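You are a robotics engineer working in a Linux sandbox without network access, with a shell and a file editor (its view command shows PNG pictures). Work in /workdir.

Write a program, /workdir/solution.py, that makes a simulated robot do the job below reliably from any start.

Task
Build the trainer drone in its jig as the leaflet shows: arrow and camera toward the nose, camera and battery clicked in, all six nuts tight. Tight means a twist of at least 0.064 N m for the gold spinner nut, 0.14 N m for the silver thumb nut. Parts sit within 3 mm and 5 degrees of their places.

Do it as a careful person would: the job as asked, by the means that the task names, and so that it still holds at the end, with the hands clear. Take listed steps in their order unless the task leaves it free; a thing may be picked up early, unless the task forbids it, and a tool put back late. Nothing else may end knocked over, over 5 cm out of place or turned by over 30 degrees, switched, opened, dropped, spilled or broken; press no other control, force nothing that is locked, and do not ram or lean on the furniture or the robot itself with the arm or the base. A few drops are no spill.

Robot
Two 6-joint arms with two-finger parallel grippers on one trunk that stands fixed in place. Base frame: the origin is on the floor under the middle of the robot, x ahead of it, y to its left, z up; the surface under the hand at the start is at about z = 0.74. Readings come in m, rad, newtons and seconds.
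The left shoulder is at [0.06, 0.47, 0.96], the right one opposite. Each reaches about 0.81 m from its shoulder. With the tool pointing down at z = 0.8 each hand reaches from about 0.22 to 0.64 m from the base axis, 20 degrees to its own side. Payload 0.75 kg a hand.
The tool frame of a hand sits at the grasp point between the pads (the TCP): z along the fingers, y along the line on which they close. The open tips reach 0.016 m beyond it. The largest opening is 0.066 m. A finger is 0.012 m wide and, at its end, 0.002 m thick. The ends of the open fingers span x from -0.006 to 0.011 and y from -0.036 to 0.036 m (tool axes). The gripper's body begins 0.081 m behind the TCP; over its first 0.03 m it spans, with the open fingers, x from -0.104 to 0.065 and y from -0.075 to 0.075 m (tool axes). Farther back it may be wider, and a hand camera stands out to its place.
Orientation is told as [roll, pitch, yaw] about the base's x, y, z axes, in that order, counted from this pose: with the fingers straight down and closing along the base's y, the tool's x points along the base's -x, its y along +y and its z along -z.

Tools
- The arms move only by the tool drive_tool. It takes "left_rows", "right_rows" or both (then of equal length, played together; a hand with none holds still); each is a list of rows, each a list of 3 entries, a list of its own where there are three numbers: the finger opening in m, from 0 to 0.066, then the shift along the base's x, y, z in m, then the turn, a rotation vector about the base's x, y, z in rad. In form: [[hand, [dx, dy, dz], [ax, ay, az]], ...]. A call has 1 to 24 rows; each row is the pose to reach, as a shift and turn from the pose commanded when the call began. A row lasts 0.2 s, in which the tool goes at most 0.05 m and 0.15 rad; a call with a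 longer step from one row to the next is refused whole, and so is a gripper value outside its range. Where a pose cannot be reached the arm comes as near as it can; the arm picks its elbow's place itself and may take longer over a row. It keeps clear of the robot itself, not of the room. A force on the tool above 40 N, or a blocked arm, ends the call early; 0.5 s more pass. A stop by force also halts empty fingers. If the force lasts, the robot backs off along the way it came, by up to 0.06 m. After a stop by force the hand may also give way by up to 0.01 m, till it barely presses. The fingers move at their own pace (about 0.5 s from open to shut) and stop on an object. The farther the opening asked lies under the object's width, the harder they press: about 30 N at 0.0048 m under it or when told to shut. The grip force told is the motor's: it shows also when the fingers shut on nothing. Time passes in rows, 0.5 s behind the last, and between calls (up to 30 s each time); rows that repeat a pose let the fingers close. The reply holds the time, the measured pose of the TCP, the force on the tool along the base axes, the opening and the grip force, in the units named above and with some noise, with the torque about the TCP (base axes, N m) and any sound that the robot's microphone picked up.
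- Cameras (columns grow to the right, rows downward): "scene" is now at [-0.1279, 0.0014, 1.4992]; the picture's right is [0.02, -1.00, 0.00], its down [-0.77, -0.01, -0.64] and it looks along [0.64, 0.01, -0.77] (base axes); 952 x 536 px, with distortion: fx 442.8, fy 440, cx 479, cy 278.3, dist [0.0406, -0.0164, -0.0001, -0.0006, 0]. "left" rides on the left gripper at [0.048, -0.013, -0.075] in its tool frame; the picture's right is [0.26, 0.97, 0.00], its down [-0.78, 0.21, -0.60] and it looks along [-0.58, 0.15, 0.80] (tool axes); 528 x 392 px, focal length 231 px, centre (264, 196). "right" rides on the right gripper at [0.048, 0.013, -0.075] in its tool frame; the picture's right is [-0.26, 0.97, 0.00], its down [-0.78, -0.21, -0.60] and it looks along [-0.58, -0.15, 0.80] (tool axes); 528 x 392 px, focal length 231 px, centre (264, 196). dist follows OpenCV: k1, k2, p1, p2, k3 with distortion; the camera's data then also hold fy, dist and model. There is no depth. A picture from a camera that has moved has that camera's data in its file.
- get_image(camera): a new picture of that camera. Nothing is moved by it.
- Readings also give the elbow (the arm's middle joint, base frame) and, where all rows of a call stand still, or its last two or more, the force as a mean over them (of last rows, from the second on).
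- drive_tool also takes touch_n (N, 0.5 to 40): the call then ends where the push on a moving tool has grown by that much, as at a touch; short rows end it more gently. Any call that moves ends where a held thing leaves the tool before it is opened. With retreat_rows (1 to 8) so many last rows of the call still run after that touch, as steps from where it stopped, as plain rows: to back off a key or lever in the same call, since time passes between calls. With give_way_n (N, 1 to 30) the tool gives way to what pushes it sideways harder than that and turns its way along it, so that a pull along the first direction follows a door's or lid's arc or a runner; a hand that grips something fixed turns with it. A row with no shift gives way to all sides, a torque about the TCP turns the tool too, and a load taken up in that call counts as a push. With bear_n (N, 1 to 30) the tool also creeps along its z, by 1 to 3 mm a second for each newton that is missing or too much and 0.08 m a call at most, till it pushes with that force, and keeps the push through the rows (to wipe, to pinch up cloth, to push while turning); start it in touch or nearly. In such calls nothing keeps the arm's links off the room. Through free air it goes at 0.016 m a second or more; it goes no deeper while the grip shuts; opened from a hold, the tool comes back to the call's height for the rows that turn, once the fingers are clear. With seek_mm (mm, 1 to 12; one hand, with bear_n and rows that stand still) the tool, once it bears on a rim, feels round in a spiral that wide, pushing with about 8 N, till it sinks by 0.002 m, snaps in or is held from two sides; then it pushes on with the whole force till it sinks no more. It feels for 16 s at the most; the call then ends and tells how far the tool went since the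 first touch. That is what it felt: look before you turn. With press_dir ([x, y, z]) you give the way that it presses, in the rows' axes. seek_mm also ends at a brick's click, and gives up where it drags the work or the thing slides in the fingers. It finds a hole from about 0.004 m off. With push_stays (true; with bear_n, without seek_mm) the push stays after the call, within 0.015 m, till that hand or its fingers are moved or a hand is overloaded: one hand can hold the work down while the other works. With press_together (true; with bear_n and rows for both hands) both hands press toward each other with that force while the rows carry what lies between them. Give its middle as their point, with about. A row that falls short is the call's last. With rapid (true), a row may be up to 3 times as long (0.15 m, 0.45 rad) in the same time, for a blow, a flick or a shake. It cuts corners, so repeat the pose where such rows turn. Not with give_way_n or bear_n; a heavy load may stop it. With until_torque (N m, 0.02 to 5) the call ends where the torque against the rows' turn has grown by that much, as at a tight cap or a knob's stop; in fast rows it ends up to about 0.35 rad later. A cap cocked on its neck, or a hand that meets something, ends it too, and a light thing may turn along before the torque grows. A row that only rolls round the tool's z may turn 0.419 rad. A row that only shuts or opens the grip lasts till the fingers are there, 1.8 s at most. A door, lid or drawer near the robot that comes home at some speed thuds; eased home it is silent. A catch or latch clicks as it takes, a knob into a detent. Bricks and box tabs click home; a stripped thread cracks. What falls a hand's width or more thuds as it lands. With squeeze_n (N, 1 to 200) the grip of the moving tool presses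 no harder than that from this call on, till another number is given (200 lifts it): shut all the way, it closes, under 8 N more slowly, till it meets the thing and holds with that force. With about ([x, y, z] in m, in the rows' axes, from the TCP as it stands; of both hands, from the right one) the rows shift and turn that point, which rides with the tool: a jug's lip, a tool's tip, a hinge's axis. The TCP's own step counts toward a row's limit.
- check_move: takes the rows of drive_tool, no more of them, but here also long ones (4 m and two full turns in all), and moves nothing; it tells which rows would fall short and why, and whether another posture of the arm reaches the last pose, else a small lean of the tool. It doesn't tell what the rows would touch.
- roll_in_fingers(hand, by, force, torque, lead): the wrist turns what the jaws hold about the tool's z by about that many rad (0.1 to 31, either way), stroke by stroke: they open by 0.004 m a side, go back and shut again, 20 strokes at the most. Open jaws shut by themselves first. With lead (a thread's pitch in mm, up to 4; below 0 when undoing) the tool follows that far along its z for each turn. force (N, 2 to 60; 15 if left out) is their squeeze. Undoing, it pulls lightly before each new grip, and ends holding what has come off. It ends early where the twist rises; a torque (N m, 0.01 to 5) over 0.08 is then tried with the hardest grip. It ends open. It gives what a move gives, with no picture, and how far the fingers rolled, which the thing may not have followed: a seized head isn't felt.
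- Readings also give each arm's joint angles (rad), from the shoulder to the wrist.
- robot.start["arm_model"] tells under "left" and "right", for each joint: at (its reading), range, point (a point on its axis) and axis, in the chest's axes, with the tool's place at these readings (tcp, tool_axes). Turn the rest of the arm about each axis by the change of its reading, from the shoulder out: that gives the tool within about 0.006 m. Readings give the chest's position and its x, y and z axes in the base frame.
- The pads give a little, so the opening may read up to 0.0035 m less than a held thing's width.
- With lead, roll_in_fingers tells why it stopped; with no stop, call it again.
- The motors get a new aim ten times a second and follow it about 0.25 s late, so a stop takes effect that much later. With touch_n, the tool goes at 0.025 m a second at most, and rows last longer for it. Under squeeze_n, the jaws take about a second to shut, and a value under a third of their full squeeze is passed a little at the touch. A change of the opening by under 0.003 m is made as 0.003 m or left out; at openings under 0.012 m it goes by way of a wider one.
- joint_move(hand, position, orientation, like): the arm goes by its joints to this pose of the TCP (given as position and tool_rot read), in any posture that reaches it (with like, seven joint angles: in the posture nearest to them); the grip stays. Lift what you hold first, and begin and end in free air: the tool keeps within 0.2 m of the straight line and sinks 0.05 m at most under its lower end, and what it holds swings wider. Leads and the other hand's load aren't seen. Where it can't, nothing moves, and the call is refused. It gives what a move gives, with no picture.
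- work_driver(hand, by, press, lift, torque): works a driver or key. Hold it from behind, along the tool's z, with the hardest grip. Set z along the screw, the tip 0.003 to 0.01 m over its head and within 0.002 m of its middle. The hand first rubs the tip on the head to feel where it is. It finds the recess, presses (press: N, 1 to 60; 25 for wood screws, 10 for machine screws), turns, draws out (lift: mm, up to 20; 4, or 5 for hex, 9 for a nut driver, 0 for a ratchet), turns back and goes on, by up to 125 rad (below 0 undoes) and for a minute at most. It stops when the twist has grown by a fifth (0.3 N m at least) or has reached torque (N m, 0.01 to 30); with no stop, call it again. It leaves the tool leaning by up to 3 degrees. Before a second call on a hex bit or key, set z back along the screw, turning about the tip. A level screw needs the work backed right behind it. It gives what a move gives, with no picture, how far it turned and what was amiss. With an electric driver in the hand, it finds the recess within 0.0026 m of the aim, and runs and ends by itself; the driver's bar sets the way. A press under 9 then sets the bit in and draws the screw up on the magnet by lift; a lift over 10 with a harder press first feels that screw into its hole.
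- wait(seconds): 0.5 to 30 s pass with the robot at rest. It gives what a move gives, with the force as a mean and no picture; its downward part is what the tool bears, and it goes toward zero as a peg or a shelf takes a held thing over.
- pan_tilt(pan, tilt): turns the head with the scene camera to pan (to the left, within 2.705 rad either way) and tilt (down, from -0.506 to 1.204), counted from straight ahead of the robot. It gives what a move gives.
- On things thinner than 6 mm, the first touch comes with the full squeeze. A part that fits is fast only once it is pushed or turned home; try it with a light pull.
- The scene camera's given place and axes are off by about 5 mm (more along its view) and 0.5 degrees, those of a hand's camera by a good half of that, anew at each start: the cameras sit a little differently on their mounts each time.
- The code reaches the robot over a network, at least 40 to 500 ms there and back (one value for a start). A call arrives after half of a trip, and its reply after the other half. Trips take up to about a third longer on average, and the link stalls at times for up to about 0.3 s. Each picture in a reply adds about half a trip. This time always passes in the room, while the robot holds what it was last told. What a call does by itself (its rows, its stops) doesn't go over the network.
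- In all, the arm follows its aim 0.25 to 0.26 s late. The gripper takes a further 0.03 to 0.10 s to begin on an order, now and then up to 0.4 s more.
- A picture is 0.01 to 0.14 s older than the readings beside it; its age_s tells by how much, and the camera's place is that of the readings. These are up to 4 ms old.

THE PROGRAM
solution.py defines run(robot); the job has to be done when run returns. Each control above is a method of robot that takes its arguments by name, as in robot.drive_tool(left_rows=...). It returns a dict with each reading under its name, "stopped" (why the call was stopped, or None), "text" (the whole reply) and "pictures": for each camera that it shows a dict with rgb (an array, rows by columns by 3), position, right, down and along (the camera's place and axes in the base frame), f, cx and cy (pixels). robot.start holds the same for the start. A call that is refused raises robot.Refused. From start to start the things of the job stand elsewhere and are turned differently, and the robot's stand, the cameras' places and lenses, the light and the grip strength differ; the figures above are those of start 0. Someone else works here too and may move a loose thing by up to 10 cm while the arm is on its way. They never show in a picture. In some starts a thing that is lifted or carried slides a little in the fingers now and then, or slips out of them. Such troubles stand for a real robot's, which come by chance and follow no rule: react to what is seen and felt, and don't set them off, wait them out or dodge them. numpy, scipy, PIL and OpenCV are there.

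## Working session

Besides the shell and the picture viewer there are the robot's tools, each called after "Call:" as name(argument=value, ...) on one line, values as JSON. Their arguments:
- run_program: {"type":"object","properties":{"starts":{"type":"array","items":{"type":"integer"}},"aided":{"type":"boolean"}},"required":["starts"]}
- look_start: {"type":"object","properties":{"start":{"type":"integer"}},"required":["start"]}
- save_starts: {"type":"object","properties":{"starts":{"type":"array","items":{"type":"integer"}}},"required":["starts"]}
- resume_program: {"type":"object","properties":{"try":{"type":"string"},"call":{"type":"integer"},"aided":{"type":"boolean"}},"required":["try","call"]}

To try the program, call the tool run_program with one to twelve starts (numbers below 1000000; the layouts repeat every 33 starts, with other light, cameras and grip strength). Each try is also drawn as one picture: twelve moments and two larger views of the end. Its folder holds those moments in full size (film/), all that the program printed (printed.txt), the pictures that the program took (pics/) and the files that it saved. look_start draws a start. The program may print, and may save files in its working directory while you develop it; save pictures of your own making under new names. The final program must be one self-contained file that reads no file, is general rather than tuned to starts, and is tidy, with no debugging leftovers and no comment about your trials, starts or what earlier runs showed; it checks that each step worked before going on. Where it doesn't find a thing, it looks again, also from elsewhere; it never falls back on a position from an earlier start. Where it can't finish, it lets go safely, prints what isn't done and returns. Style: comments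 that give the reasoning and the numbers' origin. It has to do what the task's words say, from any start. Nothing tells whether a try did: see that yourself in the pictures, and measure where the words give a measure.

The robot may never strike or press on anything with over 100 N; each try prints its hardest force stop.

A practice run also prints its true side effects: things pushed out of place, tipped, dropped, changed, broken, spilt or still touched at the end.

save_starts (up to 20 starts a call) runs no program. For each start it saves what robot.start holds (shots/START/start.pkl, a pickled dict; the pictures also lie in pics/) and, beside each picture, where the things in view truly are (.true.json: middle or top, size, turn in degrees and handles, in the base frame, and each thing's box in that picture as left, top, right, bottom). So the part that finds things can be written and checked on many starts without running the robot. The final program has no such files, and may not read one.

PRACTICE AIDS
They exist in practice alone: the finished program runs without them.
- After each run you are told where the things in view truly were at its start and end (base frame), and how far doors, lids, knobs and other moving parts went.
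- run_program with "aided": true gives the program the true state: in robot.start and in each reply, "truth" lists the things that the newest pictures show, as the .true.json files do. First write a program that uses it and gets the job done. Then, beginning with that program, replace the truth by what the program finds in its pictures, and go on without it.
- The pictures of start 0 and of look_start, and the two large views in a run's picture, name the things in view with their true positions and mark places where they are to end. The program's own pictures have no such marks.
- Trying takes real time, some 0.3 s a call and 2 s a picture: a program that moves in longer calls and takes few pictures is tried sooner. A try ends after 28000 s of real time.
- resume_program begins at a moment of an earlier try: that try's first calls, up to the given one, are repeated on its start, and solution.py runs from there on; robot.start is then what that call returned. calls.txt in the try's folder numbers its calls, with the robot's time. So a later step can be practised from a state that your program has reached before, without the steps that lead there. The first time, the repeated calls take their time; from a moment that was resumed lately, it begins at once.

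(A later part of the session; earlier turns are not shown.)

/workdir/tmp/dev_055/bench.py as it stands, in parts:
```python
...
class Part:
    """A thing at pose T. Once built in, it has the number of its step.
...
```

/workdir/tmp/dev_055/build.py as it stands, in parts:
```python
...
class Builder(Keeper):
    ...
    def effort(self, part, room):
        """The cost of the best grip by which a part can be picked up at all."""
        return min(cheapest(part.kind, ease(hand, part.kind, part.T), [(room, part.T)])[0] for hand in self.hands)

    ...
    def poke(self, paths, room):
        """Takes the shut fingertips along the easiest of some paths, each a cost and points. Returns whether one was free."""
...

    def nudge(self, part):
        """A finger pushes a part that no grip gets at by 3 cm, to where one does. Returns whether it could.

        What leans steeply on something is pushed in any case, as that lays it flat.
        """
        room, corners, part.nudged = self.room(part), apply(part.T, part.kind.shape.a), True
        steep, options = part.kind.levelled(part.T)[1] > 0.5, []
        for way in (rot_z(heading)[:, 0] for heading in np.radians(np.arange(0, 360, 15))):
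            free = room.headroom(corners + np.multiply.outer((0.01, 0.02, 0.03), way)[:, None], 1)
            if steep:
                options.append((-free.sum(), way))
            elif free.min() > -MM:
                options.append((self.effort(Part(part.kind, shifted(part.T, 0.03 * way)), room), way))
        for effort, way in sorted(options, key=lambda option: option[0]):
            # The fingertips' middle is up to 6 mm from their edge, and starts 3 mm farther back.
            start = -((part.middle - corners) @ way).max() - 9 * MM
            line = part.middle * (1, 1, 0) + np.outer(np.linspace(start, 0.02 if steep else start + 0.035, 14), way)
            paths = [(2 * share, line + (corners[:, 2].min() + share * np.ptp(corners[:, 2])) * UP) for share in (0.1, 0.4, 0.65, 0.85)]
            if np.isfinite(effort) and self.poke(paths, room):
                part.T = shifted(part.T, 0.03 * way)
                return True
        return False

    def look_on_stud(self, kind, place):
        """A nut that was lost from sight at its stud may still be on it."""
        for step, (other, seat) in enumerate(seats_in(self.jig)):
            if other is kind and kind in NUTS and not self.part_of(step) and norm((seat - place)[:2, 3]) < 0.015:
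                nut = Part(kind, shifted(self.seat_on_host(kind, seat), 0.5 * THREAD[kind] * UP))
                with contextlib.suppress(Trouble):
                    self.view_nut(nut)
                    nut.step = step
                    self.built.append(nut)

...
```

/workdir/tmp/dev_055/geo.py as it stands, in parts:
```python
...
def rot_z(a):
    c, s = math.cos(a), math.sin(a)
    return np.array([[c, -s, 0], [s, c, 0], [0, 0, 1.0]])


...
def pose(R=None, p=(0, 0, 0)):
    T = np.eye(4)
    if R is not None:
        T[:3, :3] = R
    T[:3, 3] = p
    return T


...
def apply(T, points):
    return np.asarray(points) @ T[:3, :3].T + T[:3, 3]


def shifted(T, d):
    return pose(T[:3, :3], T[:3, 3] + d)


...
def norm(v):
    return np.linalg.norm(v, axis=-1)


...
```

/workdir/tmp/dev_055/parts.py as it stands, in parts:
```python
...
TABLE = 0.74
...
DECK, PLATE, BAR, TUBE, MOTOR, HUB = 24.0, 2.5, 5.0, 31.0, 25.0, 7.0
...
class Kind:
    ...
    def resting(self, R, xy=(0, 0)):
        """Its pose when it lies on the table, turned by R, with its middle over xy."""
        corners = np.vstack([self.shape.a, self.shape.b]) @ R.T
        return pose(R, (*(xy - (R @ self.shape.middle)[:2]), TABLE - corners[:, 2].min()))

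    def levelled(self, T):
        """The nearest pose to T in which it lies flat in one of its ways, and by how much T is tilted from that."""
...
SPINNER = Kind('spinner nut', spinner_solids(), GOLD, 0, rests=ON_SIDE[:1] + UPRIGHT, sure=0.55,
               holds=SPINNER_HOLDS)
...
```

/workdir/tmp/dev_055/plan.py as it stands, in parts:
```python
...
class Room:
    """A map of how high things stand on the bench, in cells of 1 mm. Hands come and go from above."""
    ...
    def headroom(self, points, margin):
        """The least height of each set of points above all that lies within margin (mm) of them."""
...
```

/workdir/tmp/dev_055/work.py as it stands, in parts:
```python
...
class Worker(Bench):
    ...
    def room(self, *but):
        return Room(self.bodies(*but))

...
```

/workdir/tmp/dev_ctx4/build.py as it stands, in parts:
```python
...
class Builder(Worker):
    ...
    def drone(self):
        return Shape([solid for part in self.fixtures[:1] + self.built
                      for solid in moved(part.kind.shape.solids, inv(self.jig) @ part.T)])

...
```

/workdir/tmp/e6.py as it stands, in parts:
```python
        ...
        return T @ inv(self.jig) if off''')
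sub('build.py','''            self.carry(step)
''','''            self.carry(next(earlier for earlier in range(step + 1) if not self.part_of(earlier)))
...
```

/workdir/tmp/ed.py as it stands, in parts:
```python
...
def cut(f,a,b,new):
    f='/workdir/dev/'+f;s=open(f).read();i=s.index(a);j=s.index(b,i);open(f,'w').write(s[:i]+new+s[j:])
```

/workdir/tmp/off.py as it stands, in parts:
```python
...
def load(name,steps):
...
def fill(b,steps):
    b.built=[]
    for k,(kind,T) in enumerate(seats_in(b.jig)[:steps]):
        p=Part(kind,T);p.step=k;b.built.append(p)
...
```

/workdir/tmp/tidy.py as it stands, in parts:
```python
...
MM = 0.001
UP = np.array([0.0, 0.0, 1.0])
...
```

```bash
cd /workdir; cat dev/plan.py; sed -n 8,60p dev/parts.py | grep -n "def jig_solids" -A28; grep -n "SPINNER_HOLDS" -A3 dev/parts.py | head; grep -n "def seats_in" -A25 dev/*.py
```

```text
from bench import *
#--
HOVER = 0.05
# The jig is screwed to the bench this far behind its front edge. Before that edge stands the robot's own deck.
BENCH_FRONT = 0.243
OWN_DECK = Shape([box(0, 195, -800, 800, 700, 840, BLACK)]), np.eye(4)


def skin(low, high, spacing):
    """Points all over the sides and the first end of a four-sided loft."""
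    low, high = np.array(low, float), np.array(high, float)
    u, v, w = (np.linspace(0, 1, int(length / spacing) + 2) for length in (
        norm(high[1] - high[0]), norm(high[3] - high[0]), norm(high[0] - low[0])))
    u, v, w = (x.reshape(-1, 1) for x in np.meshgrid(u, v, w))
    c = low[:, None] * (1 - w) + high[:, None] * w
    points = (c[0] * (1 - u) + c[1] * u) * (1 - v) + (c[3] * (1 - u) + c[2] * u) * v
    return points[((u % 1 == 0) | (v % 1 == 0) | (w == 0)).ravel()] * MM


def hand_points():
    """Points on the hand in the tool's frame, and with which finger each moves (1, -1, or 0 for none).

    The blocks are the rail, the unused camera, the wrist and the hand's camera, each grown by 3 mm.
    """
    rings = [[(x0, y0, z), (x1, y0, z), (x1, y1, z), (x0, y1, z)] for z, x0, x1, y0, y1 in FINGER_SECTIONS]
    finger = np.vstack([skin(a, b, spacing) for a, b, spacing in zip(rings, rings[1:], (4.5, 7, 9, 10))])
    blocks = np.vstack([skin(*([(x0, -y, z), (x1, -y, z), (x1, y, z), (x0, y, z)] for z in (z0, z1)), spacing)
                        for x0, x1, y, z0, z1, spacing in ((-40, 28, 78, -72, -108, 9), (-107, -52, 24, -78, -133, 9),
                                                           (-38, 38, 33, -108, -200, 20), (34, 62, 26, -61, -89, 9))])
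    sides = np.r_[np.ones(len(finger)), -np.ones(len(finger)), np.zeros(len(blocks))]
    return np.vstack([finger, finger * (1, -1, 1), blocks]).astype(np.float32), sides.astype(np.float32)


HAND, FINGER_SIDE = hand_points()
CORNERS = np.unique((HAND @ np.array([(x, y, z) for x in (-2, -1, -0.3, 0.3, 1, 2) for y in (-0.3, 0.3) for z in (1,)]).T).argmax(0))


def hand_at(tools, openings, some=slice(None)):
    """The hand's points for a stack of tool poses."""
    tools = np.asarray(tools, np.float32)
    spread = np.multiply.outer(np.broadcast_to(openings, len(tools)) / 2, FINGER_SIDE[some]).astype(np.float32)
    return HAND[some] @ tools[:, :3, :3].transpose(0, 2, 1) + tools[:, None, :3, 3] + spread[..., None] * tools[:, None, :3, 1]


class Room:
    """A map of how high things stand on the bench, in cells of 1 mm. Hands come and go from above."""

    CORNER, CELLS = np.array([0.1, -0.8]), np.array([950, 1600])

    def __init__(self, bodies):
        self.maps = {0: np.full(self.CELLS, TABLE, np.float32)}
        for shape, T in bodies + [OWN_DECK]:
            for (low, high, _, _), normals, offsets in zip(shape.solids, shape.normals, shape.offsets):
                corners = apply(T, np.vstack([low, high]))
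                cells = np.rint((corners[:, :2] - self.CORNER) / MM).astype(np.int32)
                (i0, j0), (i1, j1) = np.clip([cells.min(0), cells.max(0) + 1], 0, self.CELLS)
                if i0 == i1 or j0 == j1:
                    continue
                inside = np.zeros((i1 - i0, j1 - j0), np.uint8)
                cv2.fillConvexPoly(inside, cv2.convexHull((cells - (i0, j0))[:, ::-1].astype(np.int32)), 1)
                x, y = np.ogrid[i0:i1, j0:j1]
                x, y, top = x * MM + self.CORNER[0] - T[0, 3], y * MM + self.CORNER[1] - T[1, 3], corners[:, 2].max()
                for n, offset in zip(normals @ T[:3, :3].T, offsets):
                    if n[2] > 0.2:
                        top = np.minimum(top, T[2, 3] + (offset - n[0] * x - n[1] * y) / n[2])
                patch = self.maps[0][i0:i1, j0:j1]
                np.maximum(patch, top * inside, out=patch)

    def headroom(self, points, margin):
        """The least height of each set of points above all that lies within margin (mm) of them."""
        if margin not in self.maps:
            self.maps[margin] = cv2.dilate(self.maps[0], cv2.getStructuringElement(cv2.MORPH_ELLIPSE, (2 * margin + 1,) * 2))
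        i, j = (np.clip((points[..., k] - np.float32(self.CORNER[k] - MM / 2)) * np.float32(1 / MM), 0, self.CELLS[k] - 1)
                .astype(np.int32) for k in (0, 1))
        return (points[..., 2] - self.maps[margin][i, j]).min(-1)


def tip_drop(lean):
    """How far the fingertips' lowest corners lie under the pads' point when the tool leans."""
    return (3 * math.cos(lean) + 5 * abs(math.sin(lean))) * MM


def square_grips(kind):
    """The tool's poses in a part's frame, turned round each hold's closing axis as far as the part leaves room."""
    rows = []
    for centre, axis, width, cost in kind.holds:
        ahead = -UP if abs(axis[2]) < 0.5 else np.array([0, 1.0, 0])
        for angle in np.radians(np.arange(-180, 180, 6)):
            z = rot(axis * angle) @ ahead
            R = np.column_stack([np.cross(axis, z), axis, z])
            if any((lie @ z)[2] < -0.45 for lie in kind.rests + kind.falls if abs(lie[2] @ axis) < 0.5) or z[2] < -0.45:
                rows.append((pose(R, centre - R @ PAD), centre, width, cost))
    T, _, width, _ = (np.array(column) for column in zip(*rows))
    free = np.ones(len(T), bool)
    for first in range(0, len(T), 100):
        points = hand_at(T[first:first + 100], width[first:first + 100] + 6 * MM)
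        for ball, normals, offsets in zip(kind.shape.balls, kind.shape.normals, kind.shape.offsets):
            grip, point = np.nonzero(((points - ball[:3].astype(np.float32)) ** 2).sum(-1) < (ball[3] + MM) ** 2)
            free[first + grip[(points[grip, point] @ normals.T - offsets).max(1) < 0.3 * MM]] = False
    return [row for row, ok in zip(rows, free) if ok]


def hub_grips(kind):
    """A propeller's blades leave no room for a fingertip's whole width, and a sloping blade twists out of a grip.

    So the tool leans, and the low corners of its tips pinch the hub: one on the low side of a blade's root, the
    other in the gap opposite. They stand 3.5 mm over the hub's foot, where the first lies on the blade.
    """
    s, rows = 1 if kind is BLUE_PROP else -1, []
    for blade in (0, 120, 240):
        for aside, cost in ((13, 0.3), (21, 0.0), (28, 0.3)):
            toward = s * rot_z(math.radians(blade - s * aside))[:, 1]
            for lean in np.radians(np.arange(12, 47, 4)):
                z, edge = -toward * math.sin(lean) - UP * math.cos(lean), toward * math.cos(lean) - UP * math.sin(lean)
                for x in (edge, -edge):
                    R = np.column_stack([x, np.cross(z, x), z])
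                    pad = (3.5 * UP - 5.3 * edge - 3 * z) * MM
                    rows.append((pose(R, pad - R @ PAD), 5 * MM * UP, 12.6 * MM, cost + 3 * max(0, 0.35 - lean, lean - 0.62)))
    return rows


def blade_grips(kind, middle, low):
    """Where the hub is shut in, a blade is pinched edge to edge, far out where it slopes least, to move it clear.

    middle: how far aside the blade's middle lies there, and low: how high the fingertips are to end (mm).
    """
    s, rows = 1 if kind is BLUE_PROP else -1, []
    for blade in np.radians((0, 120, 240)):
        for lean in np.radians(np.arange(0, 45, 4)):
            for facing in (0, math.pi):
                R = rot_z(blade) @ rot_x(0.1 * s) @ rot_y(-lean) @ DOWN @ rot_z(facing)
                pad = rot_z(blade) @ (46, s * middle, low) * MM + tip_drop(lean) * UP
                rows.append((pose(R, pad - R @ PAD), rot_z(blade) @ (46, s * middle, low + 2) * MM, 16.5 * MM, ROUGH + 1))
    return rows


def propeller_grips(kind):
    """Upside down, the blades' roots lie much as before, but their ends 2 mm lower and swept the other way."""
    flipped = [(FLIPPED @ T, apply(FLIPPED, centre), *rest) for T, centre, *rest in hub_grips(kind) + blade_grips(kind, -1, 0.7)]
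    return hub_grips(kind) + blade_grips(kind, 1, 2.5) + flipped


class Grips:
    """All ways to hold a kind: the tool's pose in the part's frame, the point between the pads, the width, a cost."""

    def __init__(self, kind):
        rows = propeller_grips(kind) if kind in PROPS else square_grips(kind)
        self.T, self.centre, self.width, self.cost = (np.array(column) for column in zip(*rows))

    def like(self, grip):
        """Which grips are much the same as one of them."""
        return (norm(self.centre - self.centre[grip]) < 5 * MM) & (norm(self.T[:, :3, 1:3] - self.T[grip, :3, 1:3]).max(1) < 0.25)


GRIPS = {}


def grips_of(kind):
    if kind not in GRIPS:
        GRIPS[kind] = Grips(kind)
    return GRIPS[kind]


def strain(hand, tools):
    """A cost for how near each pose takes the arm to its limits; infinite beyond them."""
    q = hand.joints_for(tools)
    slack = np.minimum(q - LOWEST, HIGHEST - q) / (0.2, 0.08, 0.35, 0.3, 0.3, 0.15)
    return np.where(reachable(q), (np.maximum(0, 1 - slack) ** 2).sum(-1), np.inf)


def ease(hand, kind, T, exact=False):
    """The cost of each grip on a part at pose T, the things round it aside.

    Where the place has to be exact, it also counts how flat the camera looks at it, and whether the camera shows
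    the points that have to fit.
    """
    grips = grips_of(kind)
    tools = T @ grips.T
    cost = np.full(len(tools), np.inf)
    k = np.flatnonzero((tools[:, 2, 2] < -0.5) & (abs(tools[:, 2, 1]) < 0.6) & ((grips.cost < ROUGH) | (not exact)))
    k = k[hand_at(tools[k], grips.width[k], CORNERS)[..., 2].min(1, initial=9) > TABLE - 0.5 * MM]
    tools = tools[k]
    above = tools + np.outer(np.r_[UP, 0], [0, 0, 0, max(HOVER, exact * (kind.entry + 0.015))])
    flat = 1 - unit(tools[:, :3, :3] @ (hand.mount[:3, 3] - PAD))[:, 2]
    cost[k] = (grips.cost[k] / 2 + (2.0 if exact else 1.3) * np.maximum(strain(hand, tools), strain(hand, above))
               + 1.5 * (1 + tools[:, 2, 2]) + (1.5 if exact else 0.5) * flat)
    if exact:
        seen = ((kind.marks - grips.T[k, None, :3, 3]) @ grips.T[k, :3, :3] - hand.mount[:3, 3]) @ hand.mount[:3, :3]
        u, v = (seen[..., axis] / np.maximum(seen[..., 2], MM) * 231 for axis in (0, 1))
        # The shut fingers fill the picture from 35 px above its middle down, but for the gap between them.
        hidden = (abs(u) > 250) | (v < -185) | ((v > -35 + 0.3 * abs(u)) & (abs(u) > 20))
        cost[k] += 1.2 * hidden.mean(1)
    return cost


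def crowding(room, tools, width):
    """A cost for how near the hand, its fingers open by 4 mm a side or shut, comes to things; infinite if it touches."""
    cost = np.zeros(len(tools))
    for first in range(0, len(tools), 100):
        k = slice(first, first + 100)
        points = np.hstack([hand_at(tools[k], width[k] + 8 * MM), hand_at(tools[k], width[k], slice(0, 2 * (FINGER_SIDE > 0).sum(), 2))])
        cost[k] = sum(price * (room.headroom(points, margin) < -0.5 * MM) for margin, price in ((3, 1.0), (6, 0.4), (10, 0.15)))
        cost[k][room.headroom(points, 1) < -0.5 * MM] = np.inf
    return cost


def cheapest(kind, cost, places, batch=60, most=900):
    """The grip that costs least once the crowding at some places, each a room and the part's pose in it, is added."""
    grips, best, pick = grips_of(kind), np.inf, None
    order = np.argsort(cost)[:most]
    order = order[np.isfinite(cost[order])]
    for first in range(0, len(order), batch):
        k = order[first:first + batch]
        total = cost[k]
        for room, T in places:
            k, total = k[total < best], total[total < best]
            total = total + crowding(room, T @ grips.T[k], grips.width[k])
        if len(k) and total.min() < best:
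            best, pick = total.min(), k[total.argmin()]
    return best, pick


class Move:
    """One carry: a hand takes a part with a grip to a pose. There it is fitted (final), left to topple, or set down."""

    def __init__(self, cost=np.inf, hand=None, grip=None, goal=None, final=False, topples=False):
        self.cost, self.hand, self.grip, self.goal, self.final, self.topples = cost, hand, grip, goal, final, topples


def direct(hands, part, seats, room, penalty):
    """The best way to take a part straight to one of its seats."""
    moves = []
    for hand in hands:
        take = ease(hand, part.kind, part.T) + penalty
        for seat in seats:
            cost, grip = cheapest(part.kind, take + ease(hand, part.kind, seat, True), [(room, part.T), (room, seat)])
            moves.append(Move(cost, hand, grip, seat, final=True))
    return min(moves, key=lambda move: move.cost)


def resting_places(kind, room, jig, turns):
    """Free spots of the bench, spread out and as near as may be to where both hands reach, each with a cost."""
    spots = np.stack(np.meshgrid(np.arange(0.26, 0.62, 0.01), np.arange(-0.45, 0.451, 0.01)), -1).reshape(-1, 2)
    far = np.max([norm(spots - shoulder[:2]) for shoulder in SHOULDER.values()], 0)
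    # What slips out of the fingers near the bench's edge may end on the floor.
    risk = 1.5 * np.maximum(0, 1 - (spots[:, 0] - jig[0, 3] + BENCH_FRONT) / 0.13) ** 2
    outline = np.vstack([kind.shape.a[::len(kind.shape.a) // 40 + 1], kind.shape.core])
    places = []
    for R in turns:
        lying = np.array([kind.resting(rot_z(yaw) @ R) for yaw in np.radians(np.arange(0, 360, 30 if kind.fold < 2 else 15))])
        free, roomy = np.zeros((2, len(spots), len(lying)), bool)
        for k, T in enumerate(lying):
            points = (apply(T, outline) * (1, 1, 0) + np.pad(spots, ((0, 0), (0, 1)), constant_values=TABLE)[:, None])
            feet = apply(T, kind.shape.a)
            front = spots[:, 0] + feet[feet[:, 2] < TABLE + 0.5 * MM, 0].min()
            free[:, k] = (room.headroom(points, 6) > -0.5 * MM) & (front > jig[0, 3] - BENCH_FRONT + 0.025)
            roomy[:, k] = room.headroom(points, 20) > -0.5 * MM
        worth = np.where(free.any(1), 0.3 * free.mean(1) + 0.2 * (free & roomy).mean(1) - 3 * far - risk, -np.inf)
        # Ten spots, or more of them where each allows only a few turns of the part.
        enough = len(places) + 100
        for count in range(30):
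            i = worth.argmax()
            if np.isinf(worth[i]) or count >= 10 and len(places) > enough:
                break
            places += [(shifted(T, (*spots[i], 0)), risk[i] + 0.3 * ~ok) for T, ok in zip(lying[free[i]], roomy[i][free[i]])]
            worth[norm(spots - spots[i]) < 0.055] = -np.inf
    return places


# A stop on the way costs time and adds a chance of dropping the part.
STOP = 1.5


def by_relay(hands, part, seats, room, later, jig, penalty):
    """The best first carry of a way that sets the part down, where the later room is free, and takes it up anew.

    The way may have up to three stops: to turn a part over, or to change hands. The crowding at a stop is slow to work
    out, so that is done only once the stop is on what then seems the best way.
    """
    kind, grips = part.kind, grips_of(part.kind)

    def costs(room, T, exact=False):
        """A table by hand and grip."""
        cost = np.array([ease(hand, kind, T, exact) for hand in hands], np.float32)
        k = np.flatnonzero(np.isfinite(cost).any(0))
        cost[:, k] += crowding(room, T @ grips.T[k], grips.width[k]) if room else 0
        return cost

    take, give = costs(room, part.T) + penalty, np.min([costs(room, seat, True) for seat in seats], 0)
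    fallen = all((part.T[2, :3] * R[2]).sum() < 0.7 for R in kind.rests) and kind.fold
    places = resting_places(kind, later, jig, kind.rests + kind.falls * bool(fallen))
    here, tight = np.array([costs(None, T) for T, _ in places]), np.array([cost for _, cost in places])
    worked_out = set()
    while places:
        # finishes[n] is what it costs to finish from each grip with n more stops at the most.
        finishes, onwards = [give], []
        for _ in range(3):
            onwards.append((here + finishes[-1]).min((1, 2)) + tight)
            finishes.append(np.minimum(give, (here + (onwards[-1] + STOP)[:, None, None]).min(0)))
        totals = (here + take).min((1, 2)) + onwards[2]
        way = [totals.argmin()]
        if np.isinf(totals[way[0]]):
            break
        for n in (2, 1):
            hand, grip = np.unravel_index((here[way[-1]] + finishes[n]).argmin(), give.shape)
            if finishes[n][hand, grip] < give[hand, grip]:
                way.append((here[:, hand, grip] + onwards[n - 1]).argmin())
        if worked_out.issuperset(way):
            hand, grip = np.unravel_index((here[way[0]] + take).argmin(), give.shape)
            return Move(totals[way[0]], hands[hand], grip, places[way[0]][0])
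        for k in set(way) - worked_out:
            here[k] = costs(later, places[k][0])
        worked_out.update(way)
    return Move()


def backed_off(tool):
    """The tool drawn back level by 70 mm, which takes the fingers from under a toppling part."""
    return shifted(tool, -0.07 * unit(tool[:3, 2] * (1, 1, 0)))


def by_toppling(hands, part, room, later, jig, penalty):
    """The best way to turn over a part that is too thin to be stood on its edge and taken up anew.

    It is held with the tool nearly level, so that it leans toward its right side, and let go.
    The more it leans, and the nearer its lowest corner is to the table, the surer it is to end right side up.
    """
    kind, grips, moves = part.kind, grips_of(part.kind), [Move()]
    spots = {tuple(apply(T, kind.shape.middle)[:2].round(3)): cost for T, cost in resting_places(kind, later, jig, kind.rests)}
    ways = [(pose(rot_z(heading), (*spot, TABLE)), cost) for spot, cost in spots.items() for heading in np.radians(range(0, 360, 15))]
    for hand, lean in itertools.product(hands, np.radians((70, 78, 86, -70, -78, -86))):
        tool = pose(tool_turn(0, lean))
        held = tool @ np.linalg.inv(grips.T)
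        lowest = (kind.shape.a @ held[:, 2, :3].T + held[:, 2, 3]).min(0)
        # In a posture so unlike those of its calibration, the hand keeps 15 mm off the table.
        height = -np.minimum(lowest, hand_at([tool], WIDEST)[0, :, 2].min() - 0.015)
        fall = 4 * np.maximum(0, 0.6 - held[:, 2, 2]) + 40 * (height + lowest)
        cost, grip = cheapest(kind, ease(hand, kind, part.T) + penalty + fall, [(room, part.T)])
        if grip is None or not ways:
            continue
        tools = np.array([T for T, _ in ways]) @ shifted(tool, height[grip] * UP)
        backs = np.array([backed_off(T) for T in tools])
        costs = (cost + np.array([risk for _, risk in ways])
                 + np.max([strain(hand, pose(None, lift * UP) @ T) for T in (tools, backs) for lift in (0, 2 * HOVER)], 0))
        k = np.flatnonzero(np.isfinite(costs))
        drawn = [tools[k] + share * (backs - tools)[k] for share in (0, 0.25, 0.5, 0.75, 1)]
        # The wrist's joint is as low as the hand, and 45 mm thick round its middle.
        free = np.min([np.minimum(room.headroom(hand_at(T, WIDEST), 10),
                                  room.headroom((T[:, :3, 3] - WRIST * T[:, :3, 2])[:, None], 50) - 0.045) for T in drawn], 0)
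        costs[k] += np.where(free > 5 * MM, 1.5 * (free < 0.012), np.inf)
        moves.append(Move(costs.min(), hand, grip, tools[costs.argmin()] @ inv(grips.T[grip]), topples=True))
    return min(moves, key=lambda move: move.cost)


def next_move(hands, part, seats, room, jig, penalty):
    straight = direct(hands, part, seats, room, penalty)
    if straight.cost < 3.0:
        return straight
    stop = by_relay(hands, part, seats, room, room, jig, penalty)
    return straight if straight.cost < stop.cost + STOP else stop


def seats_in(jig):
    """The leaflet's steps in their order, each a kind and where it goes. The jig's x runs to the tail."""
    def at(x, y, z, degrees=0):
        return jig @ pose(rot_z(math.radians(degrees)), np.array([x, y, z]) * MM)

    arms, clamp = DECK + PLATE, DECK + PLATE + BAR
    tray, prop = clamp + TUBE, arms + MOTOR
    motors = {d: MOTOR_X * rot_z(math.radians(d))[:2, 0] for d in (45, -45, 135, -135)}
    return ([(BOTTOM, at(0, 0, DECK))]
            + [(GREY_ARM if abs(d) < 90 else RED_ARM, at(0, 0, arms, d)) for d in motors]
            + [(CLAMP_PLATE, at(0, 0, clamp)), (CAMERA, at(SOCKET_X, 0, arms)), (BOARD, at(0, 0, clamp + 2)), (TRAY, at(0, 0, tray))]
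            + [(THUMB_NUT, at(x, 0, tray + PLATE)) for x in (STUD_X, -STUD_X)] + [(BATTERY, at(0, 0, tray + PLATE))]
            + [(BLUE_PROP if d in (45, -135) else WHITE_PROP, at(*xy, prop)) for d, xy in motors.items()]
            + [(SPINNER, at(*xy, prop + HUB)) for xy in motors.values()])


def alike(kind, seat):
    """All poses in which a part does as well as in a seat. A propeller or a nut may be turned anyhow."""
    count = kind.fold if kind.fold in (1, 2) else 24
    return [seat @ pose(rot_z(2 * math.pi * k / count)) for k in range(count)]
15:def jig_solids():
16-    def tab(inner, half, mid, degrees):
17-        return spun([wall(inner, inner + 3.8, half, DECK, DECK + 6, 2, ORANGE, mid)], degrees)
18-
19-    solids = [box(-112, 112, -112, 112, 0, 8, BEIGE), box(-92.4, 68.3, -32.4, 32.4, 8, DECK, GREY)]
20-    solids += tab(64.6, 14, 0, 0) + tab(88.2, 14, 0, 180)
21-    for s in (-1, 1):
22-        solids += [rod(-83.1, s * 83.1, 8, DECK + PLATE, 12.5, RED), rod(83.1, s * 83.1, 8, DECK + PLATE, 12.5, SLATE)]
23-        solids += tab(28.45, 7.8, s * 67.7, s * 90) + tab(28.45, 7.8, -s * 52.9, s * 90)
24-    return solids
25-
26-
27-def bottom_solids():
28-    solids = [box(-88, 64, -28, 28, 0, PLATE, CARBON)]
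29-    solids += [rod(x, 0, PLATE, STUD_TOP, 2.4, STEEL, sides=12) for x in (-STUD_X, STUD_X)]
30-    for degrees in (45, 135, 225, 315):
31-        solids += spun([rod(r, 0, PLATE, 7.0, 2.0, STEEL, sides=8) for r in (17.1, 31.1)], degrees)
32-    return solids + moved(fence(9.4, 11.5, 8.9, 8.4, 2.8, PLATE, 8.0, 1.0, YELLOW), pose(None, (SOCKET_X * MM, 0, 0)))
33-
34-
35-def arm_solids(sleeve, ring):
36-    motor = [rod(0, 0, 0, BAR, 15.1, CARBON), rod(0, 0, BAR, 6.5, 15.2, ring), rod(0, 0, 6.5, 22, 13.45, BLACK),
37-             rod(0, 0, 22, 24.3, 13.25, ring), rod(0, 0, 24.3, 24.32, 11.2, COPPER), rod(0, 0, 24.3, MOTOR, 5.5, SILVER, sides=12),
38-             rod(0, 0, MOTOR, 39.5, 2.4, STEEL, sides=12), rod(0, 0, 39.5, SHAFT_TOP, 2.4, STEEL, 1.2, 12)]
39-    motor += [spoke for degrees in (0, 60, 120) for spoke in spun([box(-11, 11, -1.27, 1.27, 24.3, 24.35, SILVER)], degrees)]
40-    return ([box(10.5, MOTOR_X - 8, -6.9, 6.9, 0, BAR, CARBON), box(52.8, 97.2, -6.4, 6.4, BAR, 11.4, sleeve)]
41-            + [hole(x, 0, 0, BAR, 2.3, UNKNOWN) for x in (17.1, 31.1)]
42-            + [box(x - 1.4, x + 1.4, -7.1, 7.1, 0, 11.7, SLATE) for x in (60, 89.9)] + moved(motor, pose(None, (MOTOR_X * MM, 0, 0))))
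43-
158:SPINNER_HOLDS = round_about(0, 6.5, 13.8) + [(np.array([-2 * s, 0, 9.2]) * MM, k * rot_y(s * angle) @ UP, 20 * MM, ROUGH + angle / 2)
159-                                             for angle in (0.18, 0.55, 0.92) for s in (-1, 1) for k in (-1, 1)]
160-
161-
--
213:               holds=SPINNER_HOLDS)
214-# In the order in which they are looked for: a large or vivid part explains away what might pass for a plainer one.
215-KIT = {BOTTOM: 1, CLAMP_PLATE: 1, TRAY: 1, BLUE_PROP: 2, WHITE_PROP: 2, BATTERY: 1, RED_ARM: 2, GREY_ARM: 2,
216-       BOARD: 1, CAMERA: 1, SPINNER: 4, THUMB_NUT: 2}
dev/plan.py:363:def seats_in(jig):
dev/plan.py-364-    """The leaflet's steps in their order, each a kind and where it goes. The jig's x runs to the tail."""
dev/plan.py-365-    def at(x, y, z, degrees=0):
dev/plan.py-366-        return jig @ pose(rot_z(math.radians(degrees)), np.array([x, y, z]) * MM)
dev/plan.py-367-
dev/plan.py-368-    arms, clamp = DECK + PLATE, DECK + PLATE + BAR
dev/plan.py-369-    tray, prop = clamp + TUBE, arms + MOTOR
dev/plan.py-370-    motors = {d: MOTOR_X * rot_z(math.radians(d))[:2, 0] for d in (45, -45, 135, -135)}
dev/plan.py-371-    return ([(BOTTOM, at(0, 0, DECK))]
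dev/plan.py-372-            + [(GREY_ARM if abs(d) < 90 else RED_ARM, at(0, 0, arms, d)) for d in motors]
dev/plan.py-373-            + [(CLAMP_PLATE, at(0, 0, clamp)), (CAMERA, at(SOCKET_X, 0, arms)), (BOARD, at(0, 0, clamp + 2)), (TRAY, at(0, 0, tray))]
dev/plan.py-374-            + [(THUMB_NUT, at(x, 0, tray + PLATE)) for x in (STUD_X, -STUD_X)] + [(BATTERY, at(0, 0, tray + PLATE))]
dev/plan.py-375-            + [(BLUE_PROP if d in (45, -135) else WHITE_PROP, at(*xy, prop)) for d, xy in motors.items()]
dev/plan.py-376-            + [(SPINNER, at(*xy, prop + HUB)) for xy in motors.values()])
dev/plan.py-377-
dev/plan.py-378-
dev/plan.py-379-def alike(kind, seat):
dev/plan.py-380-    """All poses in which a part does as well as in a seat. A propeller or a nut may be turned anyhow."""
dev/plan.py-381-    count = kind.fold if kind.fold in (1, 2) else 24
dev/plan.py-382-    return [seat @ pose(rot_z(2 * math.pi * k / count)) for k in range(count)]
```

```bash
cd /workdir; python tmp/cv.py 055_start175 7950 8400 1 4 0,0,528,300; python - <<'E'
import cv2
im=cv2.imread('/workdir/tmp/m.png');print(im.shape);im=im[:1200];cv2.imwrite('/workdir/tmp/m.png',cv2.resize(im,None,fx=.9,fy=.9,interpolation=cv2.INTER_AREA))
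E
```

```text
795 795
36
(2700, 2112, 3)
```

View /workdir/tmp/m.png

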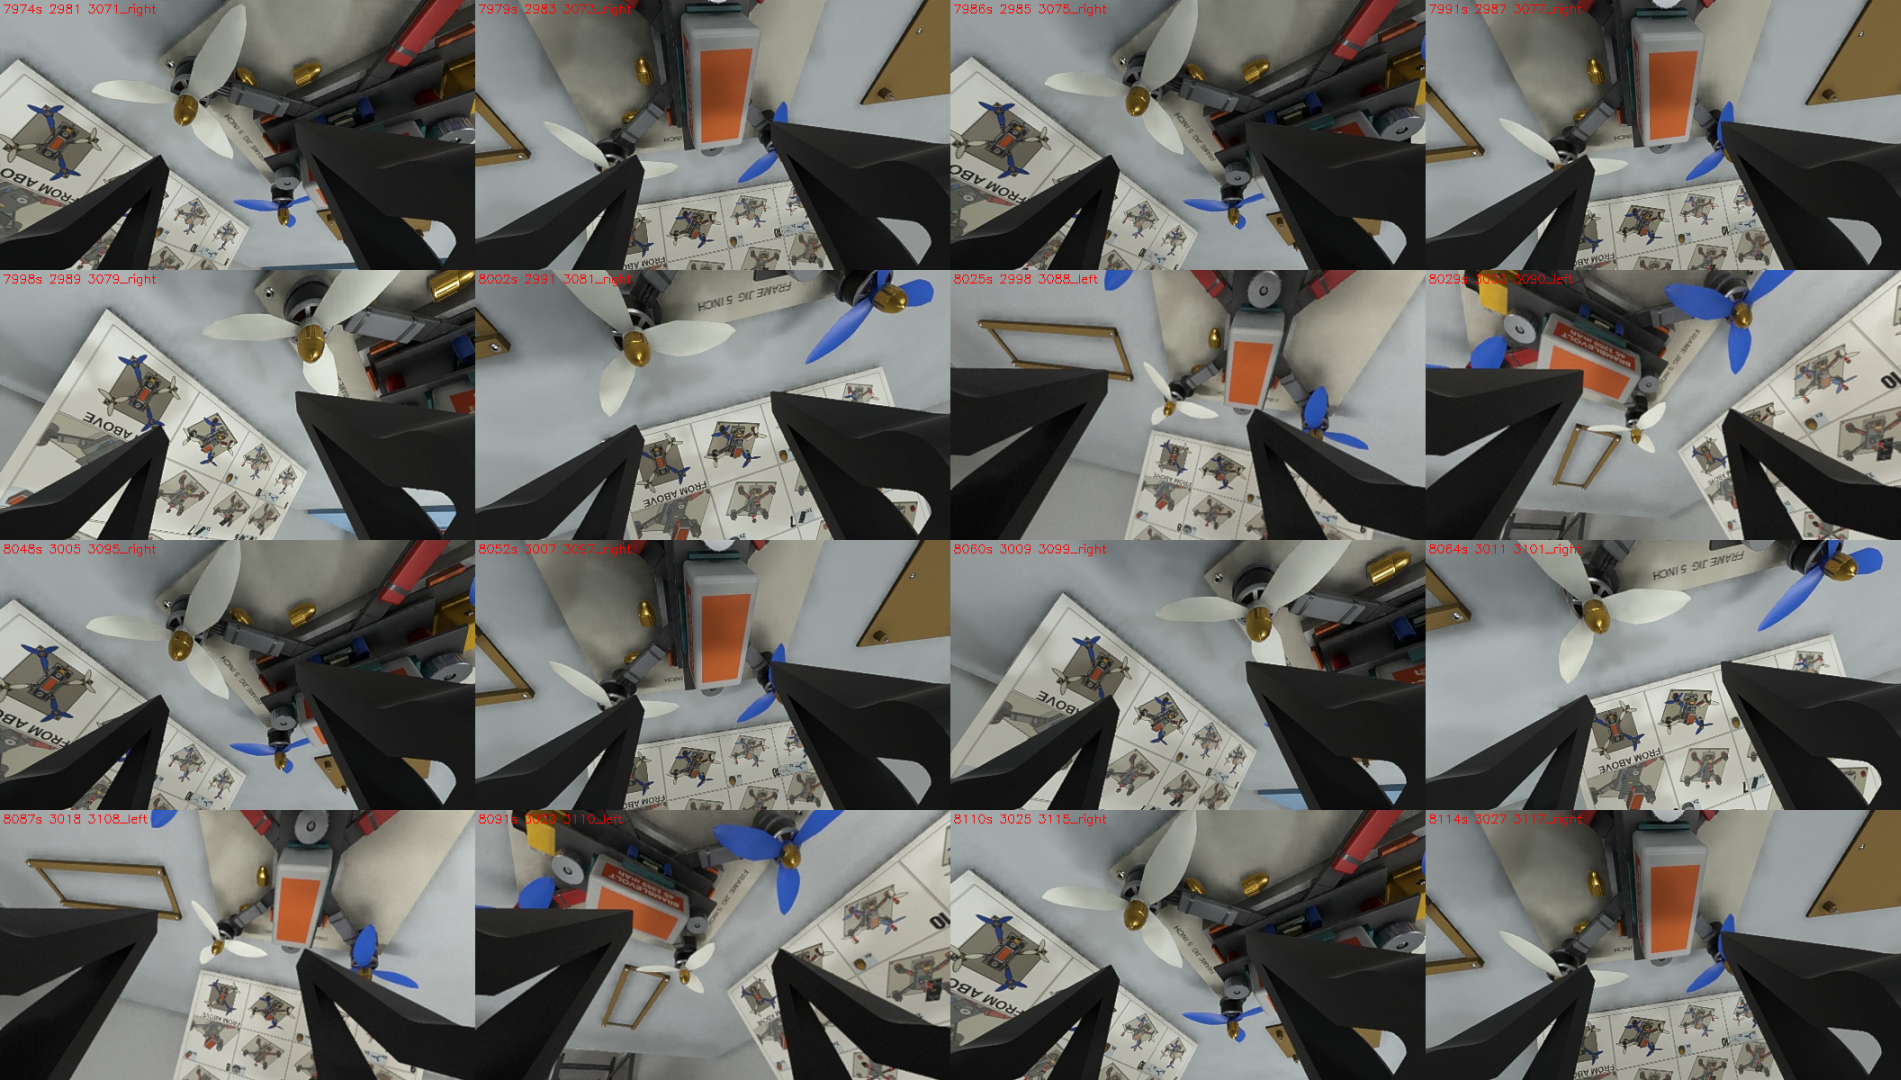

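```bash
cd /workdir/tmp; cat > o4.py <<'E'
"""share of places round the drone from where a fallen gold nut can be got (planning only)"""
from off import *
import build as B
b=load('055_start175',17)
for h in b.hands: h.go=h.follow=lambda *a,**k:None
b.travel=b.lift=lambda *a,**k:None
rng=np.random.default_rng(1);half=int(sys.argv[1]);res={}
xs=np.arange(-125,126,25);ys=np.arange(-125,1,25)
t=time.time()
for i,x in enumerate(xs):
    for j,y in enumerate(ys):
        yaws=rng.uniform(0,6.3,5);jit=rng.uniform(-8,8,2)
        if (i+j)%2!=half: continue
        fill(b,17);p=apply(b.jig,np.array([x+jit[0],y+jit[1],0])*MM)
        for k,part in enumerate(b.built[12:16]): part.T=part.T@pose(rot_z(yaws[k]));part.spins=norm((part.middle-p)[:2])>0.1
        T=SPINNER.resting(rot_z(yaws[4])@SPINNER.rests[0],p[:2]);on=max(abs(x+jit[0]),abs(y+jit[1]))<112
        T=shifted(T,8*MM*UP*on);nut=Part(SPINNER,T);b.loose=[nut]
        if Room([b.fixtures[0].body]).headroom(apply(T,SPINNER.shape.a),0)<-0.6*MM: res[x,y]='#';continue
        r='-'
        for n in range(4):
            if np.isfinite(b.effort(nut,b.room(nut))): r=str(n);break
            if n==3 or not b.nudge(nut): break
        res[x,y]=r
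pickle.dump(res,open(f'o4_{half}.pkl','wb'));print(time.time()-t)
E
cat > o4s.py <<'E'
import pickle,collections
r={**pickle.load(open('o4_0.pkl','rb')),**pickle.load(open('o4_1.pkl','rb'))}
for y in sorted({k[1] for k in r})[::-1]: print(f'{y:5d}',' '.join(r[x,y] for x in sorted({k[0] for k in r})))
print(collections.Counter(r.values()))
E
(python o4.py 0 & python o4.py 1; wait); python o4s.py
```

```text
8.100608587265015
18.33700966835022
    0 0 # # # # # # # # - -
  -25 # 0 # # # # # # - - -
  -50 0 - - - - - 0 - - - -
  -75 - - # 0 - 0 0 0 # # #
 -100 1 - # - 0 0 0 - # # -
 -125 - 0 - # 0 0 0 0 1 - -
Counter({'-': 25, '#': 23, '0': 16, '1': 2})
```

```bash
cd /workdir; for f in $(grep -l "no hand gets at" runs/049*/out.txt runs/05[1-4]*/out.txt); do echo == $f $(grep -c "no hand gets at" $f); grep -m1 -B14 "no hand gets at" $f | grep "inspect\|spin\|poke\|TROUBLE" | cut -c1-170; grep -m1 "AUDIT\|jig" $f | cut -c1-120; tail -2 $f | cut -c1-150; done; echo; grep -h "poke" runs/05[1-4]*/out.txt | wc -l; grep -H "inspect .* nut" runs/049*/out.txt runs/05[1-4]*/out.txt | awk '{for(i=1;i<=NF;i++) if($i=="foot" && $(i+1)>5 && $(i+1)<12) print}' | cut -c6-190 | awk -F/ '!s[$1]++'
```

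```text
== runs/049_start135/out.txt 1
 579 inspect thumb nut [-3.0 -3.3 -0.8 | -16.5 2.7 -4.3] 0.79 foot -2.49 tilt 16.74 at [0.415 0.431 0.745]
 579 TROUBLE no hand gets at the thumb nut 
2085 FINISHED []
2085 END rss 333 cpu 244.51 clock 5985.40 wall 3433.42
== runs/051_start146/out.txt 23
1293 TROUBLE the spinner nut is not where it should be 
1306 inspect spinner nut [0.3 0.7 0.7 | 0.6 -0.7 8.9] 0.67 foot 6.94 tilt 1.28 at [0.58  0.01  0.754]
1306 search spinner nut 1 -> 0 [(array([0.391, 0.252, 0.747]), np.float64(0.77)), (array([0.352, 0.211, 0.747]), np.float64(0.75)), (array([0.411, 0.083, 0.748]), np.floa
1310 inspect spinner nut [1.0 -2.5 0.4 | -11.9 -4.0 2.9] 0.69 foot 5.22 tilt 10.86 at [0.58  0.01  0.754]
1314 spin [9 9 9 9 9 9 9 9 9 9 9 9]
1314 TROUBLE no hand gets at the spinner nut 

1552 END rss 341 cpu 399.53 clock 4641.60 wall 2726.27
== runs/051_start150/out.txt 24
1286 TROUBLE the spinner nut is not where it should be 
1299 inspect spinner nut [-0.8 -5.1 -4.0 | -6.6 -1.8 2.6] 0.74 foot -5.04 tilt 6.76 at [0.642 0.119 0.743]
1299 search spinner nut 1 -> 0 [(array([0.343, 0.388, 0.747]), np.float64(0.63)), (array([0.469, 0.515, 0.747]), np.float64(0.62)), (array([0.372, 0.502, 0.747]), np.floa
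1303 inspect spinner nut [1.0 -1.8 4.9 | -9.4 2.5 1.8] 0.74 foot -1.67 tilt 9.57 at [0.64  0.122 0.747]
1307 spin [9 9 9 9 9 9 9 9 9 9 9 9]
1307 TROUBLE no hand gets at the spinner nut 

1527 END rss 345 cpu 407.43 clock 3955.90 wall 2652.13
== runs/051_start156/out.txt 4
 684 inspect thumb nut [6.4 -4.1 10.1 | -11.4 -1.3 0.3] 0.57 foot 28.10 tilt 18.86 at [ 0.608 -0.087  0.776]
 688 inspect thumb nut [-0.7 -3.5 4.4 | 8.1 -3.2 6.1] 0.59 foot 33.76 tilt 13.47 at [ 0.606 -0.09   0.781]
 688 TROUBLE no hand gets at the thumb nut 

1647 END rss 349 cpu 662.47 clock 3427.60 wall 2713.05
== runs/054_start162/out.txt 8
 784 inspect thumb nut [-2.5 -0.5 8.0 | 52.8 -104.2 -75.9] 0.27 foot -0.06 tilt 0.00 at [ 0.625 -0.015  0.75 ]
 784 TROUBLE the thumb nut is not where it should be 
 807 inspect thumb nut [20.1 -2.0 -4.6 | -1.6 9.8 -6.0] 0.60 foot 1.49 tilt 14.25 at [ 0.625 -0.018  0.749]
 811 inspect thumb nut [-18.5 0.3 1.0 | 4.4 -7.9 0.2] 0.73 foot 7.72 tilt 6.76 at [ 0.606 -0.017  0.755]
 811 TROUBLE no hand gets at the thumb nut 
 142 AUDIT [-0.2 -0.6 0.1 | 0.0 -0.1 0.1] 0.74 free [-0.2 -0.6 0.1 | 0.1 -0.1 0.2] 0.74 off 0.11 ([0.493, 0.05], 0.764, 

1834 END rss 344 cpu 739.61 clock 4211.80 wall 2818.46
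== runs/054_start163/out.txt 1
 627 inspect thumb nut [-9.4 2.1 11.3 | 1.3 -131.3 -6.6] 0.77 foot 4.47 tilt 2.89 at [ 0.606 -0.224  0.754]
 631 inspect thumb nut [-21.2 2.1 -11.6 | -1.2 58.3 3.7] 0.68 foot 6.54 tilt 3.13 at [ 0.616 -0.243  0.756]
 631 TROUBLE no hand gets at the thumb nut 
 151 AUDIT [0.0 -0.0 0.2 | -0.2 -0.2 -0.1] 0.72 free [-0.1 0.0 0.2 | -0.4 -0.3 -0.1] 0.73 off 0.27 ([0.493, -0.15], 0.76
2911 MARK step clock 7552 cpu 928 wall 5714 step 18
2911 END rss 355 cpu 928.16 clock 7551.60 wall 5713.54
== runs/054_start168/out.txt 1
 662 inspect thumb nut [0.7 0.2 -0.9 | -0.2 0.0 -120.7] 0.75 foot -0.94 tilt 0.01 at [0.417 0.434 0.746]
 662 TROUBLE no hand gets at the thumb nut 
 144 AUDIT [0.1 -0.6 -0.2 | 0.1 -0.1 0.2] 0.70 free [0.0 -0.6 -0.1 | 0.2 -0.1 0.2] 0.70 off 0.17 ([0.493, 0.0], 0.764, -
2150 FINISHED []
2150 END rss 337 cpu 282.77 clock 5686.00 wall 4349.26

4
049_start136/out.txt: 849 inspect thumb nut [0.1 2.9 -1.0 | -3.3 2.8 2.2] 0.65 foot 9.52 tilt 5.00 at [0.578 0.01  0.757]
051_start146/out.txt:1306 inspect spinner nut [0.3 0.7 0.7 | 0.6 -0.7 8.9] 0.67 foot 6.94 tilt 1.28 at [0.58  0.01  0.754]
051_start148/out.txt: 725 inspect thumb nut [6.4 -0.1 7.1 | -0.6 145.8 12.9] 0.76 foot 9.66 tilt 5.74 at [0.556 0.017 0.76 ]
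051_start156/out.txt: 994 inspect thumb nut [0.0 0.0 0.0 | 0.0 0.0 0.0] 0.00 foot 6.82 tilt 0.69 at [ 0.596 -0.084  0.753]
054_start162/out.txt: 811 inspect thumb nut [-18.5 0.3 1.0 | 4.4 -7.9 0.2] 0.73 foot 7.72 tilt 6.76 at [ 0.606 -0.017  0.755]
054_start163/out.txt: 631 inspect thumb nut [-21.2 2.1 -11.6 | -1.2 58.3 3.7] 0.68 foot 6.54 tilt 3.13 at [ 0.616 -0.243  0.756]
```

```bash
cd /workdir/tmp; python - <<'E'
from ed import *
cut('build.py','    def nudge(self, part):','    def look_on_stud','''    def nudge(self, part):
        """A finger pushes a part that no grip gets at to where one does, or else away from the drone. Returns whether it could.

        What leans steeply on something is pushed in any case, as that lays it flat.
        """
        room, corners, part.nudged = self.room(part), apply(part.T, part.kind.shape.a), True
        steep, options = part.kind.levelled(part.T)[1] > 0.5, []
        # What lies lower than the jig's deck passes under the drone.
        floor = self.room(part, *self.built) if corners[:, 2].max() < TABLE + DECK * MM else room
        for far, heading in itertools.product((0.02,) if steep else (0.03, 0.015, 0.055), np.radians(np.arange(0, 360, 15))):
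            way = rot_z(heading)[:, 0]
            free = floor.headroom(corners + np.multiply.outer(np.arange(far, 0, -0.01), way)[:, None], 1)
            pushed = Part(part.kind, shifted(part.T, far * way))
            outward = norm((pushed.middle - self.jig[:3, 3])[:2]) - norm((part.middle - self.jig[:3, 3])[:2])
            if steep:
                options.append((-free.sum(), far, way))
            elif free.min() > -MM:
                options.append((min(self.effort(pushed, room) + 20 * abs(far - 0.03), 1 / outward if outward > 0.01 else np.inf), far, way))
        for effort, far, way in sorted(options, key=lambda option: option[0]):
            # The fingertips' middle is up to 6 mm from their edge, and starts 3 mm farther back.
            start = -((part.middle - corners) @ way).max() - 9 * MM
            line = part.middle * (1, 1, 0) + np.outer(np.linspace(start, far if steep else start + far + 5 * MM, 14), way)
            paths = [(2 * share, line + (corners[:, 2].min() + share * np.ptp(corners[:, 2])) * UP) for share in (0.1, 0.4, 0.65, 0.85)]
            if np.isfinite(effort) and self.poke(paths, room):
                part.T = shifted(part.T, far * way)
                return True
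        return False

''')
E
(python o4.py 0 & python o4.py 1; wait); python o4s.py
```

```text
70.19738411903381
188.55820965766907
    0 0 # # # # # # # # - -
  -25 # 0 # # # # # # - - -
  -50 0 - - - - - 0 - - - -
  -75 - - # 0 - 0 0 0 # # #
 -100 1 - # - 0 0 0 - # # -
 -125 - 0 - # 0 0 0 0 1 - -
Counter({'-': 25, '#': 23, '0': 16, '1': 2})
```

```bash
cd /workdir; for f in runs/055*/printed.txt; do echo "== $f $(tail -1 $f | cut -c1-40)"; awk '/Part 10|Part 11|Part 17|Part 18|Part 19|Part 20/{p=$0;on=1;next} /Part/{on=0} on&&/Mishap/{if(p){print p;p=""};print substr($0,1,130)}' $f | sed 's/was stopped: stopped in row//; s/; the comm.*//; s/(the read.*//' ; done | grep -v "no hand gets"
```

```text
== runs/055_start169/printed.txt  6314 s  The drone is built.
 3344 s  Part 17: spinner nut
 3680 s  Mishap: the fingers do not get round the spinner nut.
 5540 s  Part 20: spinner nut
 6122 s  Mishap: the fingers do not get round the spinner nut.
== runs/055_start170/printed.txt  5794 s  The drone is built.
== runs/055_start171/printed.txt  6558 s  The drone is built.
 1573 s  Part 11: thumb nut
 1692 s  Mishap: the right hand  4 (right hand): the force on the tool passed its limit at 40 N (the re
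 1951 s  Mishap: the right hand  7 (right hand): the force on the tool passed its limit at 40 N (the re
 2266 s  Mishap: the right hand  12 (right hand): the held thing left the tool
 2310 s  Mishap: the right hand  10 (right hand): the held thing left the tool
 2352 s  Mishap: the right hand  10 (right hand): the held thing left the tool
 2400 s  Mishap: the right hand  9 (right hand): the held thing left the tool
 2428 s  Mishap: the right hand  9 (right hand): the held thing left the tool
 2457 s  Mishap: the right hand  9 (right hand): the held thing left the tool
 2485 s  Mishap: the right hand  10 (right hand): the held thing left the tool
 2514 s  Mishap: the right hand  12 (right hand): the held thing left the tool
 2565 s  Mishap: the right hand  13 (right hand): the held thing left the tool
 4475 s  Part 18: spinner nut
 4968 s  Mishap: the right hand  3 (right hand): the force on the tool passed its limit at 40 N (the re
== runs/055_start172/printed.txt  5734 s  The drone is built.
== runs/055_start173/printed.txt  5996 s  The drone is built.
== runs/055_start174/printed.txt  5858 s  The drone is built.
 1525 s  Part 11: thumb nut
 1572 s  Mishap: the thumb nut has turned in the fingers.
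 1046 s  Part 10: thumb nut
 1393 s  Mishap: the right hand  5 (right hand): the force on the tool passed its limit at 40 N (the re
 3333 s  Part 17: spinner nut
 3637 s  Mishap: the spinner nut has risen.
 4033 s  Part 18: spinner nut
 5001 s  Mishap: the spinner nut is not down on its seat.
 5317 s  Mishap: the spinner nut does not run down.
 5402 s  Mishap: the right hand  11 (right hand): the held thing left the tool
 5855 s  Mishap: the spinner nut is nowhere to be seen.
 6103 s  Mishap: the spinner nut is not where it should be.
 6582 s  Mishap: the spinner nut is nowhere to be seen.
 6662 s  Mishap: the left hand  18 (left hand): the force on the tool passed its limit at 40 N (the rea
 6983 s  Mishap: the spinner nut gives way.
 7837 s  Part 19: spinner nut
== runs/055_start176/printed.txt  6485 s  The drone is built.
 1250 s  Part 10: thumb nut
 1275 s  Mishap: the thumb nut is not where it should be.
 1737 s  Part 11: thumb nut
 2336 s  Mishap: the right hand  8 (right hand): the held thing left the tool
 3557 s  Part 17: spinner nut
 4073 s  Mishap: the left hand  11 (left hand): the force on the tool passed its limit at 40 N (the rea
== runs/055_start177/printed.txt  6176 s  The drone is built.
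 3211 s  Part 17: spinner nut
 3391 s  Mishap: the spinner nut has risen.
== runs/055_start178/printed.txt  5942 s  The drone is built.
 2946 s  Part 17: spinner nut
 3464 s  Mishap: the left hand  7 (left hand): the held thing left the tool
 3563 s  Mishap: the spinner nut gives way.
 3767 s  Mishap: the spinner nut gives way.
 5163 s  Part 20: spinner nut
 5799 s  Mishap: the fingers do not get round the spinner nut.
== runs/055_start179/printed.txt  6866 s  The drone is built.
 1861 s  Part 11: thumb nut
 2467 s  Mishap: the right hand  11 (right hand): the held thing left the tool
 2618 s  Mishap: the right hand  8 (right hand): the held thing left the tool
 2701 s  Mishap: the right hand  8 (right hand): the held thing left the tool
 3677 s  Part 17: spinner nut
 3867 s  Mishap: the fingers do not get round the spinner nut.
 4353 s  Mishap: the left hand  15 (left hand): the held thing left the tool
 4456 s  Mishap: the spinner nut gives way.
 4562 s  Mishap: the left hand  13 (left hand): the held thing left the tool
== runs/055_start180/printed.txt  6470 s  The drone is built.
 1260 s  Part 10: thumb nut
 1330 s  Mishap: the left hand  6 (left hand): the held thing left the tool
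 1656 s  Part 11: thumb nut
 2542 s  Mishap: the left hand  10 (left hand): the held thing left the tool
 3201 s  Part 17: spinner nut
 3691 s  Mishap: the left hand  14 (left hand): the held thing left the tool
 4047 s  Part 18: spinner nut
 4646 s  Mishap: the spinner nut is not down on its seat.
 4934 s  Part 19: spinner nut
 5061 s  Mishap: the spinner nut is not where it should be.
```

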